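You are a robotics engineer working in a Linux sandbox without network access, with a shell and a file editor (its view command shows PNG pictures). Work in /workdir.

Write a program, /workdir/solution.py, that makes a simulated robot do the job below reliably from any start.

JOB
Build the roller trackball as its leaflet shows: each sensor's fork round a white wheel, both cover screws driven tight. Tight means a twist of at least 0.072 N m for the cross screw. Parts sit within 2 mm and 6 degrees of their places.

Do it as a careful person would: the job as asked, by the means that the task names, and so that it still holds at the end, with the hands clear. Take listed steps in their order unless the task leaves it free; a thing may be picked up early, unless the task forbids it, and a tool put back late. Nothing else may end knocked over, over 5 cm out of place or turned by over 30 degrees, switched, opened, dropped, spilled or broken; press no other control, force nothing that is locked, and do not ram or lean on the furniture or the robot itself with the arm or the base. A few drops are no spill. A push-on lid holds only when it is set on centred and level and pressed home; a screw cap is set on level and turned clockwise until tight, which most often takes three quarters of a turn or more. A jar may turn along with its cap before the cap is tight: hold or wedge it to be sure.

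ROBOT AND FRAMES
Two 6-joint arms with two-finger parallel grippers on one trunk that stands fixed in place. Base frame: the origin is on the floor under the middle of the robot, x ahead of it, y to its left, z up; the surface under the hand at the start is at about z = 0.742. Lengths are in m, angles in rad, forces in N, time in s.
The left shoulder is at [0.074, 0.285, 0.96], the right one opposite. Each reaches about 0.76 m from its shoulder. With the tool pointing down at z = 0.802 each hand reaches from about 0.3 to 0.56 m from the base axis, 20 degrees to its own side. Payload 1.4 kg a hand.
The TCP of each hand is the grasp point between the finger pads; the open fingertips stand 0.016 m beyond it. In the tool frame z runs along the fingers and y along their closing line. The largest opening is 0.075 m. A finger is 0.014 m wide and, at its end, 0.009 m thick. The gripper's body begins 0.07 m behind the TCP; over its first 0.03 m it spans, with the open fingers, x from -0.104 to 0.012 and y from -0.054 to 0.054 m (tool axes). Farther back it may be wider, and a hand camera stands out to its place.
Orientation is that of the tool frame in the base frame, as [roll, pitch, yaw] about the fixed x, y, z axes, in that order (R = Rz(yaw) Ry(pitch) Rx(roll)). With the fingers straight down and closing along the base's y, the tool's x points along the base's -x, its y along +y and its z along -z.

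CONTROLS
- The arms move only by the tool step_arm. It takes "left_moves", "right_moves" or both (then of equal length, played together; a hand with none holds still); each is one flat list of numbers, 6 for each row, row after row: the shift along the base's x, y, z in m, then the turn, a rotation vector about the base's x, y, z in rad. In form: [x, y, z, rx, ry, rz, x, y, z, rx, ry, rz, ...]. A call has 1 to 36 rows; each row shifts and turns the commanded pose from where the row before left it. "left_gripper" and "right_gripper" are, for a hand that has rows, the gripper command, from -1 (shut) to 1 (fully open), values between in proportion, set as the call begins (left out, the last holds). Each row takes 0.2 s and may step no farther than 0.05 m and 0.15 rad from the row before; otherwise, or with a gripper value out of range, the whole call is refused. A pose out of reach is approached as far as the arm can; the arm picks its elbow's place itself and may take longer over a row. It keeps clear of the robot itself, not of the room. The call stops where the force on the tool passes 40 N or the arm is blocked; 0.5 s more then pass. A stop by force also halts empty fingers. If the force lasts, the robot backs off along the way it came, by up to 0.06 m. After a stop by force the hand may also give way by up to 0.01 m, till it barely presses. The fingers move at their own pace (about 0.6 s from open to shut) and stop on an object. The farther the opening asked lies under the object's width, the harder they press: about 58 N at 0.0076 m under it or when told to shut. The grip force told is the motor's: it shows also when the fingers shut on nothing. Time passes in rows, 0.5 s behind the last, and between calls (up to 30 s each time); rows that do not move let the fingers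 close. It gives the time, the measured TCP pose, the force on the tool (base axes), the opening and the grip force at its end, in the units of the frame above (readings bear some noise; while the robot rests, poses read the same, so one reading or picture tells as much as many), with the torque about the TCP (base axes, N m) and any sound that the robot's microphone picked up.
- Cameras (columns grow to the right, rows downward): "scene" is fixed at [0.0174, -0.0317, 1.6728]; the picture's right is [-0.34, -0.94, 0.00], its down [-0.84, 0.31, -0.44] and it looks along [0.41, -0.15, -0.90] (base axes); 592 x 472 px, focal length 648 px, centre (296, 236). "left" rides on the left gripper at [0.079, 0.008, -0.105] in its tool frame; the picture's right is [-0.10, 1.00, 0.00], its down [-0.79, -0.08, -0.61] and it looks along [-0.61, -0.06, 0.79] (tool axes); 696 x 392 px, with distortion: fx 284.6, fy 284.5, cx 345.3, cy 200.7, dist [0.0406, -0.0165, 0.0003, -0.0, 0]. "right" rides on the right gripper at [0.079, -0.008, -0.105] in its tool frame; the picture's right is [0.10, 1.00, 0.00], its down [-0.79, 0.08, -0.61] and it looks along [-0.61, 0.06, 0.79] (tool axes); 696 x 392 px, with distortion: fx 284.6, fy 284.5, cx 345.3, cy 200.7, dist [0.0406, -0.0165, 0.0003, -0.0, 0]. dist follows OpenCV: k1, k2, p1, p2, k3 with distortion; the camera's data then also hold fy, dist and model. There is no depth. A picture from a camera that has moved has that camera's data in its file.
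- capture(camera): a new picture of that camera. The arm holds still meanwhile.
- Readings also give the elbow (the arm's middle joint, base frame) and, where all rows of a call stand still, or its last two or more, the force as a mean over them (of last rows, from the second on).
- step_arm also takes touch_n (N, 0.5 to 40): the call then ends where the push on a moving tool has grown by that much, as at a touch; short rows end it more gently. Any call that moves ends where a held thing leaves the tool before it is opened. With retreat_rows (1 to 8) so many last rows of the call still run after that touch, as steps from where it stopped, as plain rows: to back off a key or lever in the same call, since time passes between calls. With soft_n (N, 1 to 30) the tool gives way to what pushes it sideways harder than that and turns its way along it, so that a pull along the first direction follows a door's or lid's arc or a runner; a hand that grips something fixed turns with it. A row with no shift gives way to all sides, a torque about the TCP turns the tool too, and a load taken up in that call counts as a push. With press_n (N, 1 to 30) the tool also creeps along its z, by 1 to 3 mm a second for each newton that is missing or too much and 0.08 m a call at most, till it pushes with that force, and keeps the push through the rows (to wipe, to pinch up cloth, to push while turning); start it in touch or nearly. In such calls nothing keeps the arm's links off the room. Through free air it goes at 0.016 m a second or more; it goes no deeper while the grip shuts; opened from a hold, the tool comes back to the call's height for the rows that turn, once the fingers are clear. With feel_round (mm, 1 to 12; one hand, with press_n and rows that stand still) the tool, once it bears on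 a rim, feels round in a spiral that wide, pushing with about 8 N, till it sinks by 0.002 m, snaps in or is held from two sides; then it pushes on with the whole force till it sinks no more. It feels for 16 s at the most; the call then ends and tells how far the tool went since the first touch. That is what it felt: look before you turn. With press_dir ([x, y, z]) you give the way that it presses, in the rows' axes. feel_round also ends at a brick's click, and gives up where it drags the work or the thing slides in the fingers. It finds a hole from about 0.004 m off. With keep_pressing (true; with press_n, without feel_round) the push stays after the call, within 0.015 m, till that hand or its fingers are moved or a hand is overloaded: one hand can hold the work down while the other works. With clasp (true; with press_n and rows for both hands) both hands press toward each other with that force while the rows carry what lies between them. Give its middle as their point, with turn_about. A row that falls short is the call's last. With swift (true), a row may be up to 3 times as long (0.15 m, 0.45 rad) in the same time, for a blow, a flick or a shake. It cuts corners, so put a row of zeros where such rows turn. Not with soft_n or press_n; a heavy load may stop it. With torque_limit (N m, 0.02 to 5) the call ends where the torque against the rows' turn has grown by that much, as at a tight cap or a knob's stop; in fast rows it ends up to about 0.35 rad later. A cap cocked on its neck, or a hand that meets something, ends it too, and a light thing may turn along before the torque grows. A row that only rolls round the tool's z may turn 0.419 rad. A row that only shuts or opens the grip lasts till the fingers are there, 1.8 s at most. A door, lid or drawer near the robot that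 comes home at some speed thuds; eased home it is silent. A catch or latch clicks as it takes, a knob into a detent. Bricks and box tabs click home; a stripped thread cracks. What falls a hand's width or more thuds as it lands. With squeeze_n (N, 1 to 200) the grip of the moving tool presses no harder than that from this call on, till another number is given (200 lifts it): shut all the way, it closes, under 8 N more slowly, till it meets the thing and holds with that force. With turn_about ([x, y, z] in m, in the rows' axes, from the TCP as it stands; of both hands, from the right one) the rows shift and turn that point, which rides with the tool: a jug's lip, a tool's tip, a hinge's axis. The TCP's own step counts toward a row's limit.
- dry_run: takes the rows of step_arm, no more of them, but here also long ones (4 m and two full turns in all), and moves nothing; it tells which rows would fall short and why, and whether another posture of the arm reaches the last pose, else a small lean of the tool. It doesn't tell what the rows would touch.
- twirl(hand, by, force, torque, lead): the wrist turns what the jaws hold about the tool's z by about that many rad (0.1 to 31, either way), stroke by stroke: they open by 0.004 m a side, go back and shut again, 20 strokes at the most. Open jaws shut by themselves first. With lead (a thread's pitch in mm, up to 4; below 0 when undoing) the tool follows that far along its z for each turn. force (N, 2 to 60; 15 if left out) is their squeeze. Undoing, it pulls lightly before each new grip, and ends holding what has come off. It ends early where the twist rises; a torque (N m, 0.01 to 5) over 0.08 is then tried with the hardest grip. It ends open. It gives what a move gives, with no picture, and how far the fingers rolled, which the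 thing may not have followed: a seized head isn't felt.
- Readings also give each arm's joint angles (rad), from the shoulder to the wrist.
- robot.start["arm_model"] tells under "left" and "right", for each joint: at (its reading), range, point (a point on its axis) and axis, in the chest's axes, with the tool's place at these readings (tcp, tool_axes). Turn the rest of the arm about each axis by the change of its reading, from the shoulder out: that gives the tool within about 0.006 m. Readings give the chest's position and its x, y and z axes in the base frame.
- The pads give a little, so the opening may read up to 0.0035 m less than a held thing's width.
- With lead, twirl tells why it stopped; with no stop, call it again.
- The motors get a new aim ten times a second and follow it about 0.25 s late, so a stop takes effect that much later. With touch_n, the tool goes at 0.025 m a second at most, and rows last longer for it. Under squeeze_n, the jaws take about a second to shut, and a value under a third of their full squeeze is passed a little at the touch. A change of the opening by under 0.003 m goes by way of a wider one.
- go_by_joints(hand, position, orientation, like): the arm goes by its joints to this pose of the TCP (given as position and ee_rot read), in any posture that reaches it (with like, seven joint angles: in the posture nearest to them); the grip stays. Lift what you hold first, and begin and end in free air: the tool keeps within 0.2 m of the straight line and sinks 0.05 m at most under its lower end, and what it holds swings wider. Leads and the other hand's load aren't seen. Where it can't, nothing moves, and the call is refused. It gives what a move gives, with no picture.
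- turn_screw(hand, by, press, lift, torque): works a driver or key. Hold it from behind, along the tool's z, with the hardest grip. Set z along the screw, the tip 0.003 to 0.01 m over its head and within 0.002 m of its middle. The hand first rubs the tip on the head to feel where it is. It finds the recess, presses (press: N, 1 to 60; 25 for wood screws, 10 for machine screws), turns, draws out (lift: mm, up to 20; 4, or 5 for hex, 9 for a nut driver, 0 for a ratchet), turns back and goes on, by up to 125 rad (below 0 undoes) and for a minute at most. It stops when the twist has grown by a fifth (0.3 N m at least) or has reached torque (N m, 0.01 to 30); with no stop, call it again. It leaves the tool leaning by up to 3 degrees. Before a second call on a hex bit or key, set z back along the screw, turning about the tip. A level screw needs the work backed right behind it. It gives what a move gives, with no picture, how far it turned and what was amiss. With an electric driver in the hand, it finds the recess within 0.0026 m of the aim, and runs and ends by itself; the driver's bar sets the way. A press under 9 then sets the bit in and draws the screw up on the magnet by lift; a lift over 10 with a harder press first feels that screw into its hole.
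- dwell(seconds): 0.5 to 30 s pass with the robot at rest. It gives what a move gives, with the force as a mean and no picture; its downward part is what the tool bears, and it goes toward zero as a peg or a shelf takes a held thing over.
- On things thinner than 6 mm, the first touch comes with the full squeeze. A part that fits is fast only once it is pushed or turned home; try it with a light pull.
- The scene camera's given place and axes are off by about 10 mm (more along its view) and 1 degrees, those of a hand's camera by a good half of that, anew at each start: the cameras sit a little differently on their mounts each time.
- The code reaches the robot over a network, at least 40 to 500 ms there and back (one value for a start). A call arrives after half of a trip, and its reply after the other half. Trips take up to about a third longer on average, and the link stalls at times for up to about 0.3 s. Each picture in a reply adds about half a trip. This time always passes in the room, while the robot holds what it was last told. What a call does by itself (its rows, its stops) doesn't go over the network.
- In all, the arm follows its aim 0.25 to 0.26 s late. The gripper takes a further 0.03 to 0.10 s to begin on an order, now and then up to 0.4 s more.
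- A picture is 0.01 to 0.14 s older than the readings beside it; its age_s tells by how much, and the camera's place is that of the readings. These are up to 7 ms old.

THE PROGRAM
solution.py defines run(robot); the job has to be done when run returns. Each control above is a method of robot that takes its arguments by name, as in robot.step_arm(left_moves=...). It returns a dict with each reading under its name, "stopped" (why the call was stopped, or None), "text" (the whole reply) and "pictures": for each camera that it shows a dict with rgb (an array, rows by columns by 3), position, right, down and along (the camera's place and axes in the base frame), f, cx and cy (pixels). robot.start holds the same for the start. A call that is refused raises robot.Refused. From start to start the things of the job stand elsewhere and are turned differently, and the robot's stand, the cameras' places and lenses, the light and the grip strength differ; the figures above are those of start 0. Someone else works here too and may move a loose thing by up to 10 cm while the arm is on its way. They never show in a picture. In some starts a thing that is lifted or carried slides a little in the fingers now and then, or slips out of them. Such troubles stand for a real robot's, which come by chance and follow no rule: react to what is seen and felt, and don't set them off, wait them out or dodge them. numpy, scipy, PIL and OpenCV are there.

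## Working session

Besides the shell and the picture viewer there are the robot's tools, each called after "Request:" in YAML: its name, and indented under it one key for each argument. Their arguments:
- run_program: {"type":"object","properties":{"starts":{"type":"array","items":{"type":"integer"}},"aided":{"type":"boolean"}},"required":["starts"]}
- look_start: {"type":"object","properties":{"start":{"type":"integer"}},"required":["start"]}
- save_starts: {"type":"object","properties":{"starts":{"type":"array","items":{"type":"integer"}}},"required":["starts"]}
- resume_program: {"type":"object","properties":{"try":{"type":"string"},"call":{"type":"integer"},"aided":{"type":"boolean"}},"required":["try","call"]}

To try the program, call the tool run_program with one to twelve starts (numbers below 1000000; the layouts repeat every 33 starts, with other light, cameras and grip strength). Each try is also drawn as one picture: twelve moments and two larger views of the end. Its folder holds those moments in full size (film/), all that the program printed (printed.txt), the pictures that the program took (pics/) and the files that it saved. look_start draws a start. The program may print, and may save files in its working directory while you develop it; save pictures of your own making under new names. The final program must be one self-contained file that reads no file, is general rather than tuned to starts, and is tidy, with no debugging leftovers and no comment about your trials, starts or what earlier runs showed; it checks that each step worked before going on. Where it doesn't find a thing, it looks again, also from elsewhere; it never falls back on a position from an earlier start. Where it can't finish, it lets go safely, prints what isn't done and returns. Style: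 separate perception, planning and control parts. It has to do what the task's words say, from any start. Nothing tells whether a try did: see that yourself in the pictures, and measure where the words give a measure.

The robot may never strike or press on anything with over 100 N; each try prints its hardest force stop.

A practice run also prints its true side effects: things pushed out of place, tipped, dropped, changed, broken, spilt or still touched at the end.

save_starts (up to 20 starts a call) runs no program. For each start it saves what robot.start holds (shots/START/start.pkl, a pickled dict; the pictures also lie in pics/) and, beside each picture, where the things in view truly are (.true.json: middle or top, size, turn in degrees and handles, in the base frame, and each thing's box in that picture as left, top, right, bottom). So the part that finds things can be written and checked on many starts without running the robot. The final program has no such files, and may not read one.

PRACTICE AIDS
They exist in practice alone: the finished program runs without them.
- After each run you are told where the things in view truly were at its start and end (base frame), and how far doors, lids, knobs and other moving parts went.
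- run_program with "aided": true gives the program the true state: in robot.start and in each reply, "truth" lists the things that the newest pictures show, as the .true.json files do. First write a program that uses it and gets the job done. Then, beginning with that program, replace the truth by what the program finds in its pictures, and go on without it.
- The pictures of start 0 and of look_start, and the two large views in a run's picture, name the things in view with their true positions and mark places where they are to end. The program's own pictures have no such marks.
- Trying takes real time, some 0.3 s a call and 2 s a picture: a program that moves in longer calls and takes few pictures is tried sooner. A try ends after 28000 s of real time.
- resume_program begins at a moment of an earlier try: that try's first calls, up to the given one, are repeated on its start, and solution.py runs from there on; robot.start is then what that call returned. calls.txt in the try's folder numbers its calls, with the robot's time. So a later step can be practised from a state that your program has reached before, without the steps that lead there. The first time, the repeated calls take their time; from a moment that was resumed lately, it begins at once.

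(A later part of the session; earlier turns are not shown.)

```bash
cd /workdir; for s in 0 1 8 2 3 9 10; do echo "--- $s"; awk '/== 1 /,/== 2 /' runs/036_start$s/trace.txt | grep -E "take|jaws|held|!!|push|obs housing" | cut -c1-150 | grep -v -E "^  #(4[0-9]|5[0-9]) obs" | head -14; done
```

```text
--- 0
  take housing right tool z [-0.0, -0.0, -1.0] x [-0.58, -0.82, 0.0]
  #29 obs housing ok 0.70 n1046 [0.2 -1.0 0.3 -0.1 -0.1 -0.2]
  #31 obs housing ok 0.69 n943 [0.2 -0.2 0.2 -0.0 -0.1 -0.1]
  #36 jaws 0 -> 13.8 58.2N
#37 step_arm: stopped in row 12 (right hand): the held thing left the tool; the commanded pose is now the measured one {'time': 114.9, "right joints a
!! #37 place the housing: stopped in row 12 (right hand): the held thing left the tool; the commanded pose is now the measured one
    self.take(hand, housing, grip, 0.05)
  File "solution.py", line 1726, in take
    self.follow(self.line(goals, pace), push)
    self.send(commands + [commands[-1]] * 2 + [slack if push else slack + load], **self.jaws(opening))
  #40 jaws None -> 0.2 40.9N
  take housing right tool z [-0.0, -0.0, -1.0] x [-0.57, -0.82, 0.0]
  #62 obs housing ok 0.72 n1078 [0.2 -1.0 0.2 0.0 -0.0 -0.2]
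  #64 obs housing ok 0.69 n924 [0.1 0.1 0.2 -0.0 -0.1 -0.1]
--- 1
  take housing right tool z [-0.04, -0.17, -0.98] x [-0.2, -0.96, 0.18]
  #29 obs housing ok 0.77 n987 [-1.4 2.5 0.5 0.2 0.4 -0.3]
  #31 obs housing ok 0.65 n707 [-0.4 0.1 0.3 0.1 0.2 -0.0]
  #33 jaws 0 -> 13.9 60.4N
  #35 held housing 0.09 n91 | 0.10 n106
!! #35 place the housing: the housing does not sit in the hand as expected
    self.take(hand, housing, grip, 0.05)
  File "solution.py", line 1728, in take
    self.check_held(arm.view(), thing, fresh=True)
  File "solution.py", line 1704, in check_held
  take housing right tool z [-0.01, -0.18, -0.98] x [-0.21, -0.96, 0.17]
!! #37 place the housing: the housing is not where it was expected
    self.take(hand, housing, grip, 0.05)
  File "solution.py", line 1715, in take
--- 8
  take housing right tool z [-0.0, -0.0, -1.0] x [0.36, -0.93, 0.0]
  #29 obs housing ok 0.75 n1041 [-0.1 0.2 0.8 0.2 0.1 -0.1]
  #31 obs housing ok 0.68 n857 [-0.5 0.0 -0.6 0.2 -0.0 -0.2]
  #36 jaws 0 -> 13.1 55.3N
  #38 held housing 0.11 n148 | 0.14 n186
!! #38 place the housing: the housing does not sit in the hand as expected
    self.take(hand, housing, grip, 0.05)
  File "solution.py", line 1728, in take
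    self.check_held(arm.view(), thing, fresh=True)
  File "solution.py", line 1704, in check_held
  take housing right tool z [-0.01, 0.01, -1.0] x [0.36, -0.93, -0.01]
!! #40 place the housing: the housing is not where it was expected
    self.take(hand, housing, grip, 0.05)
  File "solution.py", line 1715, in take
--- 2
  take housing right tool z [0.0, -0.0, -1.0] x [-0.74, -0.67, 0.0]
  #29 obs housing ok 0.61 n925 [-0.0 -0.3 0.2 -0.0 -0.0 0.0]
  #31 obs housing ok 0.65 n927 [0.1 0.1 0.3 -0.1 -0.1 -0.0]
  #32 jaws 0 -> 13.4 57.7N
  #34 held housing 0.67 n976 | 0.67 n976 -> [0.1 0.0 0.1 -0.0 -0.0 0.0]
  #36 held housing 0.61 n883 | 0.61 n886
  #38 r move7 push err [-1.0 -1.3 -0.1 0.1 0.4 -0.2] at [367.2 -46.3 785.2]
  #39 jaws 0.024 -> 24.4 0.0N
--- 3
  take housing right tool z [-0.15, -0.09, -0.98] x [-0.85, -0.49, 0.17]
  #29 obs housing ok 0.73 n1072 [-0.1 -0.1 0.3 -0.0 -0.1 -0.1]
  #31 obs housing ok 0.67 n939 [0.0 0.0 0.4 -0.0 -0.1 -0.0]
  #35 jaws 0 -> 13.6 53.9N
  #37 held housing 0.27 n372 | 0.67 n916 -> [-0.4 0.1 0.5 0.3 -4.3 1.9]
  #39 held housing 0.65 n878 | 0.65 n885
  #41 r move8 push err [-0.1 1.2 1.8 0.2 -0.0 0.1] at [328.1 -17.3 787.5]
  #42 jaws 0.024 -> 23.6 0.0N
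--- 9
  take housing right tool z [-0.0, -0.0, -1.0] x [-0.68, -0.73, 0.0]
  #29 obs housing ok 0.73 n1034 [0.2 -1.1 -0.2 -0.1 -0.1 0.0]
  #31 obs housing ok 0.67 n852 [0.1 -0.2 -0.1 -0.1 -0.1 0.0]
  #33 jaws 0 -> 13.4 52.7N
  #35 held housing 0.67 n899 | 0.69 n929 -> [-0.1 -0.0 0.8 0.3 0.1 0.2]
  #37 held housing 0.72 n971 | 0.71 n964
  #39 r move6 push err [-1.4 -1.7 1.6 -0.2 0.1 -0.0] at [ 349.3 -159.8  787.9]
  #40 jaws 0.024 -> 23.5 0.1N
--- 10
  take housing right tool z [-0.0, -0.0, -1.0] x [0.59, -0.81, 0.0]
  #29 obs housing ok 0.78 n1189 [1.8 -0.5 -0.1 0.4 -0.0 0.7]
  #31 obs housing ok 0.71 n1000 [1.0 -0.5 0.6 0.1 -0.1 0.1]
  #34 jaws 0 -> 13.1 59.9N
  #36 held housing 0.69 n995 | 0.69 n986 -> [0.2 -0.1 0.6 0.3 -0.3 -1.2]
  #38 held housing 0.70 n1011 | 0.70 n1010
  #40 r move6 push err [1.5 0.9 1.0 0.0 -0.3 0.1] at [ 403.8 -123.5  786.8]
  #41 jaws 0.024 -> 24.2 0.0N
```

```bash
cd /workdir; wc -l src/*
```

```text
   209 src/a_geometry.py
   125 src/b_shapes.py
    86 src/c_chain.py
   181 src/d_match.py
   222 src/e_world.py
   160 src/f_search.py
   131 src/g_survey.py
   275 src/h_plan.py
   211 src/i_arm.py
   297 src/j_handle.py
   177 src/k_job.py
  2074 total
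```

```bash
cd /workdir; cat src/k_job.py
```

```text
class Job(Handler):
    """The steps of the leaflet."""

    # For each kind of part: the height over its seat at which it meets the rim, and the height it comes from.
    ENTRIES = {ENCODER: (3.2 * MM, 0.03), IDLER: (3.2 * MM, 0.03), SENSOR: (10.4 * MM, 0.035), BALL: (1.5 * MM, 0.045),
               COVER: (3.2 * MM, 0.055), SCREW: (10.8 * MM, 0.04)}

    def steps(self):
        return [("find the parts", self.find_parts),
                ("place the housing", self.place_housing),
                ("fit the encoder rollers", lambda: self.fit_all("encoder roller", ENCODER_SEATS)),
                ("fit the idler roller", lambda: self.fit_all("idler roller", [IDLER_SEAT])),
                ("fit the sensors", lambda: self.fit_all("sensor", SENSOR_SEATS)),
                ("set the ball in", lambda: self.fit_all("ball", [BALL_SEAT])),
                ("put the cover on", self.close),
                ("put the screws in", lambda: self.fit_all("screw", SCREW_SEATS)),
                ("drive the screws tight", self.drive_screws),
                ("put the screwdriver back", self.return_driver),
                ("take the hands clear", self.withdraw)]

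    def attempt(self, name, step):
        """Runs a step, again after each trouble; returns whether it was done."""
        for count in range(5):
            try:
                if count:
                    self.recover()
                step()
                return True
            except Trouble as trouble:
                print(f"{name}: {trouble}")
        return False

    def recover(self):
        """Brings the hands into free air, and finds again what is no longer where it was."""
        for arm in 2 * list(self.arms.values()):
            self.regain(arm)
        lost = [thing for thing in self.things.values() if thing.lost]
        for thing in lost:
            del self.things[thing.name]
        if lost:
            self.find_parts()

    def named(self, kind):
        return [thing for name, thing in self.things.items() if name.startswith(kind)]

    def find_parts(self):
        unseen = self.look_around()
        if unseen:
            raise Trouble("cannot see the " + " and the ".join(unseen))
        rest = self.things["rest"]
        rest.shape = REST
        for name, shape, frame in zip(("encoder roller 1", "encoder roller 2", "idler roller", "screw 1", "screw 2"),
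                                      (ENCODER, ENCODER, IDLER, SCREW, SCREW), ROLLER_RESTS + SCREW_RESTS):
            self.things.setdefault(name, Thing(name, shape, frame, rest))
        self.survey.chart()
        self.find_small(["ball"], BALL, self.survey.blobs(RED, 0.03, (1100, 3200)))
        self.find_small(["sensor 1", "sensor 2"], SENSOR, self.survey.blobs(GREEN, 0.022, (50, 800)))
        self.survey.chart()

    def find_small(self, names, shape, places):
        """Takes a close look at some places until the named things are found."""
        names = [name for name in names if name not in self.things]
        for place in places[:7]:
            if not names:
                return
            if any(np.linalg.norm((thing.where()[:3, 3] - place)[:2]) < 15 * MM for thing in self.things.values()):
                continue
            try:
                hand, tool = self.planner.vantage(place)
            except Trouble:
                continue
            arm = self.use(hand)
            self.travel(arm, tool, 0.075)
            view = self.look(arm)
            fit = self.survey.identify(view, shape, place, [shift(z=0.03 * (shape is BALL))])
            if fit.share > 0.55:
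                frame = view.camera() @ fit.frame
                thing = Thing(names.pop(0), shape, pose(frame[:3, 3]) if shape is BALL else levelled(frame))
                self.world.set_down(thing)
                self.world.observe(view, thing)
        if names:
            raise Trouble("cannot find the " + " and the ".join(names))

    def place_housing(self):
        """Turns and shifts the housing, where that brings its seats within easier reach."""
        housing = self.things["housing"]
        groups = [(self.named("encoder roller"), ENCODER_SEATS), (self.named("idler roller"), [IDLER_SEAT]),
                  (self.named("sensor"), SENSOR_SEATS)]
        for _ in range(3):
            poses, costs = self.planner.stations(housing, groups)
            cost, hand, grip, index = self.planner.transfer(housing, poses, costs, 0.05)
            if cost + 5 > costs[0]:
                return
            self.take(hand, housing, grip, 0.05)
            self.lay_down(housing, poses[index])
            if costs[index] < costs.min() + 5:
                return

    def fit_all(self, kind, seats):
        while any(part.carrier is not self.things["housing"] for part in self.named(kind)):
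            self.fit_one_of(kind, seats)

    def fit_one_of(self, kind, seats):
        """Brings one of the loose parts of a kind to one of the empty seats."""
        housing = self.things["housing"]
        parts = [part for part in self.named(kind) if part.carrier is not housing]
        seats = [seat for seat in seats if not any(
            part.carrier is housing and np.linalg.norm((part.frame - seat)[:3, 3]) < 8 * MM for part in self.named(kind))]
        entry, lift = self.ENTRIES[parts[0].shape]
        turns = np.array(symmetries_of(parts[0].shape))

        def plan(part, seat):
            return self.planner.transfer(part, housing.where() @ seat @ turns, lift=lift)

        costs = np.array([[min(plan(part, seat)[0], 30) for seat in seats] for part in parts])
        order = min(itertools.permutations(range(len(seats))), key=lambda order: costs[range(len(parts)), order].sum())
        first = min(range(len(parts)), key=lambda k: (not isinstance(parts[k].carrier, Hand), costs[k, order[k]]))
        part, seat = parts[first], seats[order[first]]
        if part.shape is SENSOR and costs[first, order[first]] > 9:
            self.regrip(part, housing.where() @ seat)
        if not isinstance(part.carrier, Hand):
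            _, hand, grip, _ = self.feasible(plan(part, seat), part)
            self.take(hand, part, grip)
        self.insert(part, seat @ turns[self.feasible(plan(part, seat), part)[3]], entry, lift, 4.0)
        self.locate(self.arms[self.nearest_hand(part)], part)

    def close(self):
        """Puts the cover on; from then on the housing and all that is in it count as one thing."""
        self.fit_all("cover", [COVER_SEAT])
        housing = self.things["housing"]
        self.survey.wanted.remove(self.things["cover"])
        for part in [part for part in self.things.values() if part.carrier is housing]:
            del self.things[part.name]
        housing.shape = CLOSED

    def drive_screws(self):
        """The left hand picks the screwdriver up, and the right hand takes it over from behind and turns it."""
        driver = self.things["driver"]
        if driver.carrier is None:
            self.driver_place = driver.where()
            _, hand, self.driver_grip, _ = self.feasible(self.planner.transfer(driver, [self.MEETING], lift=0, hands=["left"]), driver)
            self.take(hand, driver, self.driver_grip)
        if driver.carrier.name == "left":
            self.pass_over(driver, DRIVING_GRIP)
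        for screw in self.named("screw"):
            if not screw.tight:
                Screwing(self, screw).run()
                screw.tight = True

    def return_driver(self):
        driver = self.things["driver"]
        if driver.carrier.name == "right":
            self.pass_over(driver, self.driver_grip)
        self.lay_down(driver, self.driver_place)

    def withdraw(self):
        for arm in self.arms.values():
            self.park(arm)

    def nearest_hand(self, thing):
        return min(HANDS, key=lambda name: np.linalg.norm((self.world.hands[name].where() - thing.where())[:3, 3]))

    @staticmethod
    def feasible(plan, thing):
        if not np.isfinite(plan[0]):
            raise Trouble(f"there is no room or reach to move the {thing.name}")
        return plan

    def regrip(self, part, seat):
        """Stands a part down where it can be taken by a grip that suits its seat."""
        poses, onward = self.planner.relay(part, seat)
        _, hand, grip, index = self.feasible(self.planner.transfer(part, poses, onward), part)
        if part.carrier is not hand:
            self.take(hand, part, grip)
        self.lay_down(part, poses[index])
```

```bash
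cd /workdir; cat src/j_handle.py
```

```text
def spiral(attempt, spacing):
    """Where to aim, beside the believed place, after some attempts that have missed."""
    return spacing * np.sqrt(attempt) * np.array([np.cos(2.4 * attempt), np.sin(2.4 * attempt), 0])


class Missing(Trouble):
    """A thing is not where it was believed to be."""

    def __init__(self, thing):
        super().__init__(f"the {thing.name} is not where it was expected")
        thing.lost = True


class Handler:
    """The skills that the steps of the job are made of: looking, taking, fitting and laying down."""

    OUTLOOKS = dict(right=[(0.25, -0.34, 0.97, 0, -14), (0.33, -0.34, 0.97, 0, 0), (0.41, -0.34, 0.97, 0, 17),
                           (0.41, -0.13, 0.97, 0, 17), (0.33, -0.13, 0.96, 0, 0), (0.25, -0.13, 0.97, 0, -14)],
                    left=[(0.25, 0.12, 0.97, 0, -14), (0.33, 0.12, 0.96, 0, 0), (0.41, 0.12, 0.97, 0, 17)])
    PARKS = dict(left=tool_down(0.25, 0.42, 0.98, 20), right=tool_down(0.25, -0.45, 0.98, -20))
    MEETING = flat(0.40, 0.07, 60 * DEG, 0.9) @ turn(y=25 * DEG) @ turn(x=-20 * DEG)
    RUN_UPS = dict(left=0.06, right=0.1)
    OFFERED = np.array([4 * MM, 4 * MM, 4 * MM, 1 * DEG, 1.5 * DEG, 1.5 * DEG])
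    IN_JAWS = np.array([0.6 * MM, 0.15 * MM, 0.6 * MM, 0.4 * DEG, 0.6 * DEG, 0.4 * DEG])
    SLIPPED = np.array([3 * MM, 0.3 * MM, 3 * MM, 1 * DEG, 5 * DEG, 1 * DEG])
    COCKED = np.array([0.6 * MM, 0.3 * MM, 0.6 * MM, 10 * DEG, 4 * DEG, 0.4 * DEG])
    IN_SEAT = np.array([1.2 * MM, 1.2 * MM, 1.0 * MM, 1.5 * DEG, 1.5 * DEG, 2 * DEG])

    def __init__(self, robot):
        self.world = World(robot.start)
        self.things = self.world.things
        self.survey = Survey(self.world)
        self.planner = Planner(self.world, self.survey)
        self.arms = {name: Arm(robot, self.world, name) for name in HANDS}

    def travel(self, arm, goal, opening=None):
        """Takes a hand to a pose by a clear way."""
        arm.swing(self.planner.way(arm.hand, arm.chain.solve(goal)), opening)

    def regain(self, arm):
        """After a trouble: notes whether the hand has lost its load, and brings it into free air."""
        thing = arm.held()
        if thing and arm.hand.opening < 0.55 * thing.grip.width:
            thing.hand_over(None)
            thing.lost = True
        if arm.adrift or arm.hand.where()[2, 3] < TABLE + 0.07:
            arm.swing([self.planner.lifted(arm.hand, arm.hand.joints(), 0.05)])
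        if arm.adrift:
            arm.resync()

    def park(self, arm):
        if np.linalg.norm(gap_between(arm.hand.where(), self.PARKS[arm.name])[:3]) > 0.04:
            self.travel(arm, self.PARKS[arm.name], None if arm.held() else 0.075)

    def use(self, hand):
        """The arm of a hand, once the other arm is out of its way."""
        self.park(next(arm for arm in self.arms.values() if arm.hand is not hand))
        return self.arms[hand.name]

    def look_around(self):
        """Surveys the table with both hand cameras; returns the names of the large things not seen."""
        views = []
        for name, outlooks in self.OUTLOOKS.items():
            arm = self.use(self.world.hands[name])
            for outlook in outlooks:
                goal = arm.chain.tool_at(arm.hand.true_of(arm.chain.solve(tool_down(*outlook))))
                self.travel(arm, goal, None if arm.held() else 0.075)
                views.append(arm.view())
        return self.survey.take_in(views)

    def look(self, arm, wanted=None):
        """Takes a picture and learns from the things on the table that it shows; one of them has to show."""
        view = arm.view()
        self.world.age(view)
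        lying = [thing for thing in self.things.values() if thing.carrier is None and not thing.lost]
        for thing in sorted(lying, key=lambda thing: thing is wanted):
            if thing is wanted:
                if not self.world.observe(view, thing, least=0.4):
                    raise Missing(thing)
            elif thing in self.survey.wanted and view.shows(apply(thing.where(), thing.shape.points)).mean() > 0.45:
                self.world.observe(view, thing, least=0.53)
        return view

    def locate(self, arm, thing):
        """Looks at a thing that lies on the table or on another thing; a glinting screw is placed by what bears it."""
        view = self.look(arm, thing.root())
        if thing.carrier and thing.shape is not SCREW and not self.world.inspect(view, thing, self.IN_SEAT):
            raise Missing(thing)

    def check_held(self, view, thing, fresh=False):
        """Measures how a thing sits in the jaws; once that is known, only a clear slip changes the belief."""
        pivot, believed = inverse(thing.frame) @ spot(0, 0, 11), inverse(view.camera()) @ thing.where()

        def match(spread, start=None):
            return self.world.match(view, thing, adjoint(pivot) @ np.diag(spread ** 2) @ adjoint(pivot).T, start)

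        if thing.shape is SCREW:
            fit = max((match(self.COCKED, believed @ pivot @ turn(x=sideways * DEG, y=forward * DEG) @ inverse(pivot))
                       for sideways in (0, -6, 6, -12, 12, -18, 18) for forward in (0, -10, 10)), key=lambda fit: fit.count)
        else:
            near, far = match(self.IN_JAWS), match(self.SLIPPED)
            fit = far if far.count > 1.35 * near.count and far.share > 0.5 else near
        if fit.share < 0.3:
            raise Trouble(f"the {thing.name} does not sit in the hand as expected")
        step = step_of(inverse(believed) @ fit.frame)
        if fresh or step @ fit.information @ step > 80:
            thing.frame = thing.frame @ nudge(step)

    def take(self, hand, thing, grip, lift=Planner.HOVER):
        """Picks a thing up, and checks that it is in the hand."""
        arm = self.use(hand)
        if thing.carrier is None:
            self.world.loosen(thing, [1 * MM, 1 * MM, 0, 0, 0, 0.5 * DEG])
        self.travel(arm, shift(z=Planner.HOVER) @ thing.where() @ grip.frame, grip.opening)
        self.locate(arm, thing)
        arm.slide(shift(z=14 * MM) @ thing.where() @ grip.frame, thing.where() @ grip.frame)
        self.locate(arm, thing)
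        arm.trim(thing.where() @ grip.frame, np.array([0, 0, 11 * MM]), 20 * MM, 0.35 * MM if thing.shape is SCREW else 0.6 * MM)
        base = thing.root()
        if not arm.grasp(grip):
            arm.rise(Planner.HOVER)
            raise Trouble(f"the jaws did not close on the {thing.name} as expected")
        thing.hold(hand, grip, thing.where())
        if base is not thing:
            self.world.loosen(base, [1 * MM, 1 * MM, 0, 0, 0, 0.5 * DEG])
        arm.slide(shift(z=8 * MM) @ hand.where(), shift(z=lift) @ hand.where())
        if thing.shape is not SCREW:
            self.check_held(arm.view(), thing, fresh=True)

    def release(self, arm, thing, carrier):
        """Opens the jaws and lifts the hand off a thing."""
        arm.set_jaws(thing.grip.opening)
        if carrier is None:
            thing.frame, thing.carrier = levelled(thing.where(), LYING_DRIVER if thing.shape is DRIVER else np.eye(4)), None
            self.world.set_down(thing, 2 * MM)
        else:
            thing.hand_over(carrier)
        arm.slide(shift(z=14 * MM) @ arm.hand.where(), shift(z=Planner.HOVER) @ arm.hand.where())

    def lay_down(self, thing, place):
        """Sets a held thing down on the table, and looks where it has come to lie."""
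        arm = self.use(thing.carrier)
        self.travel(arm, shift(z=0.05 if thing.shape is HOUSING else Planner.HOVER) @ place @ inverse(thing.frame))
        self.check_held(self.look(arm), thing)
        goal = place @ inverse(thing.frame)
        arm.slide(shift(z=4 * MM) @ goal)
        arm.slide(shift(z=-1 * MM) @ goal, pace=1.5 * MM, push=1.0)
        self.release(arm, thing, None)
        self.locate(arm, thing)

    def insert(self, thing, seat, entry, lift, push):
        """Lowers a held part into its seat in the housing; it meets the seat's rim at a height over it."""
        arm, housing = self.use(thing.carrier), self.things["housing"]
        size = np.ptp(thing.shape.corners, axis=0)[:2].max() / 2

        def goal(height):
            return shift(z=height) @ housing.where() @ seat @ inverse(thing.frame)

        def above_seat():
            return (inverse(housing.where() @ seat) @ thing.where())[2, 3]

        # Close over the seat the cover hides the housing, and a screw is lost against its hole.
        from_above = thing.shape in (COVER, SCREW)
        self.travel(arm, goal(lift))
        depth = min(entry + 0.5 * MM, 4.5 * MM)
        for attempt in range(7):
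            self.check_held(self.look(arm, housing), thing, fresh=thing.shape is SCREW)
            tip = apply(thing.frame, [0, 0, thing.shape.corners[:, 2].min()])
            aside = pose(spiral(attempt, 0.6 * MM))
            arm.slide(*[goal(entry + 8 * MM)][:from_above or attempt == 0], arm.poised(aside @ goal(entry), 3.5 * MM))
            view = self.look(arm, None if thing.shape is COVER else housing)
            if thing.shape is not SCREW:
                self.check_held(view, thing)
            arm.trim(aside @ goal(entry), tip, size, 0.35 * MM, landing=True)
            arm.land(aside @ goal(entry), tip, depth, 1.0)
            self.world.loosen(housing, [0.7 * MM, 0.7 * MM, 0, 0, 0, 0.5 * DEG])
            if above_seat() < max(entry - 0.45 * depth, 1.8 * MM):
                arm.slide(shift(z=-above_seat() - 1 * MM) @ arm.hand.where(), pace=2 * MM, push=push)
                if above_seat() < max(0.25 * entry, 1.6 * MM):
                    self.release(arm, thing, housing)
                    thing.frame = seat
                    return
            arm.rise((lift if from_above else entry + 5 * MM) - above_seat())
        arm.rise(lift - above_seat())
        raise Trouble(f"the {thing.name} does not go into its seat")

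    def pass_over(self, thing, grip):
        """Hands a thing from one hand to the other in the air."""
        giver = self.use(thing.carrier)
        taker = next(arm for arm in self.arms.values() if arm is not giver)
        self.travel(giver, self.MEETING @ inverse(thing.frame))
        self.check_held(giver.view(), thing)
        offered = Thing(thing.name, thing.shape, thing.where())
        self.world.enrol(offered, self.OFFERED)

        def approach(distance):
            return offered.where() @ grip.frame @ shift(z=-distance)

        self.travel(taker, approach(self.RUN_UPS[taker.name]), grip.opening)
        for distance in (0.45 * self.RUN_UPS[taker.name], 0, None):
            view = taker.view()
            self.world.age(view)
            if not self.world.observe(view, offered, least=0.35):
                taker.slide(approach(self.RUN_UPS[taker.name]))
                raise Trouble(f"the {taker.name} hand does not see the {thing.name} where it is offered")
            if distance is not None:
                taker.slide(approach(distance + 8 * MM), approach(distance))
        taker.trim(approach(0), np.zeros(3), 60 * MM, 1 * MM)
        if not taker.grasp(grip):
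            taker.slide(approach(self.RUN_UPS[taker.name]))
            raise Trouble(f"the jaws did not close on the {thing.name} as expected")
        giver.set_jaws(thing.grip.opening)
        thing.hold(taker.hand, grip, offered.where())
        giver.slide(giver.hand.where() @ shift(z=-self.RUN_UPS[giver.name]))
        self.park(giver)
        self.check_held(taker.view(), thing, fresh=True)


class Screwing:
    """Drives one screw with the held screwdriver, half a turn at a stroke, until the wrist's roll lags behind its command."""

    RECESS, PITCH, PRESS = 2.8 * MM, 0.8 * MM, 7.0
    RISING_LAG, TIGHT_LAG = 0.03, 0.044
    SEATED = 48.1 * MM

    def __init__(self, handler, screw):
        self.handler, self.screw, self.driver = handler, screw, handler.things["driver"]
        self.arm = handler.use(self.driver.carrier)
        self.misses = 0

    def tip(self):
        return apply(self.driver.frame, DRIVER_TIP)

    def offset(self):
        """Where the tip is, from the bottom of the screw's recess."""
        return apply(self.driver.where(), DRIVER_TIP) - self.screw.where()[:3, 3] + self.RECESS * UP

    def goal(self, height):
        """The tool's pose at the start of a stroke, with the tip at a height over the screw's head."""
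        place = self.screw.where()[:3, 3] + spiral(self.misses, 0.7 * MM) + height * UP
        return self.handler.planner.driving(self.arm.hand, self.tip(), place)

    def run(self):
        arm, housing = self.arm, self.screw.carrier
        self.handler.travel(arm, self.goal(0.02))
        self.handler.check_held(self.handler.look(arm, housing), self.driver, fresh=True)
        arm.slide(arm.poised(self.goal(0), 4 * MM))
        for stroke in range(40):
            view = self.handler.look(arm, housing) if self.misses or stroke == 0 else arm.view()
            self.handler.check_held(view, self.driver, fresh=stroke == 0)
            arm.trim(self.goal(-0.5 * MM), self.tip(), 0.02, 0.6 * MM, landing=True)
            tight = self.stroke()
            if tight or self.misses > 11:
                break
            self.go_back()
        arm.rise(0.02)
        if not tight:
            raise Trouble(f"the {self.screw.name} does not come tight")

    def stroke(self):
        """Sets the bit in, turns it and learns where the recess is; returns whether the screw came tight."""
        arm, screw = self.arm, self.screw
        arm.send(arm.lead(arm.dip(self.goal(-self.RECESS - 0.5 * MM), self.tip()))[0])
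        commands = arm.half_turn(self.tip(), self.PRESS, self.PITCH)
        arm.send(commands[:3])
        start, done, lag = self.offset(), 3, 0.0

        def on_head():
            offset = self.offset()
            return offset[2] > -2.2 * MM and np.linalg.norm(start[:2]) < 3.5 * MM and np.linalg.norm((offset - start)[:2]) < 8 * MM

        while done < len(commands) and lag < self.TIGHT_LAG and on_head():
            rows = commands[done:done + (4 if lag < self.RISING_LAG else 1)]
            arm.send([*rows, rows[-1]])
            done, lag = done + len(rows), rows[-1][5] - arm.hand.read[5]
        depth, engaged = self.offset()[2], on_head() and self.offset()[2] < 1.2 * MM
        if on_head():
            sunk = (depth - self.RECESS * (not engaged) - self.PITCH / 2) / 2
            screw.frame = shift(z=max(sunk, self.SEATED - 1.5 * MM - screw.frame[2, 3])) @ screw.frame
        if engaged and start[2] < 1.5 * MM:
            screw.frame, self.misses = pose(0.6 * (start * [1, 1, 0]) @ screw.carrier.where()[:3, :3]) @ screw.frame, 0
        self.misses += not engaged
        arm.follow([arm.hand.joints()])
        return engaged and lag >= self.TIGHT_LAG and screw.frame[2, 3] < self.SEATED + 2 * MM

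    def go_back(self):
        """Draws the bit out and turns it back."""
        arm = self.arm
        if self.misses:
            arm.rise(self.RECESS + 6 * MM - self.offset()[2])
        else:
            arm.follow(arm.dip(self.goal(4 * MM), self.tip()))
        angle = arm.chain.solve(self.goal(0))[5] - arm.hand.joints()[5]
        path = list(arm.orbit(self.tip(), np.linspace(0, angle, int(abs(angle) / 0.14) + 2)))
        if self.misses:
            path += arm.line([arm.poised(self.goal(0), 4 * MM)], 6 * MM, arm.chain.tool_at(path[-1]))
        arm.follow(path)
```

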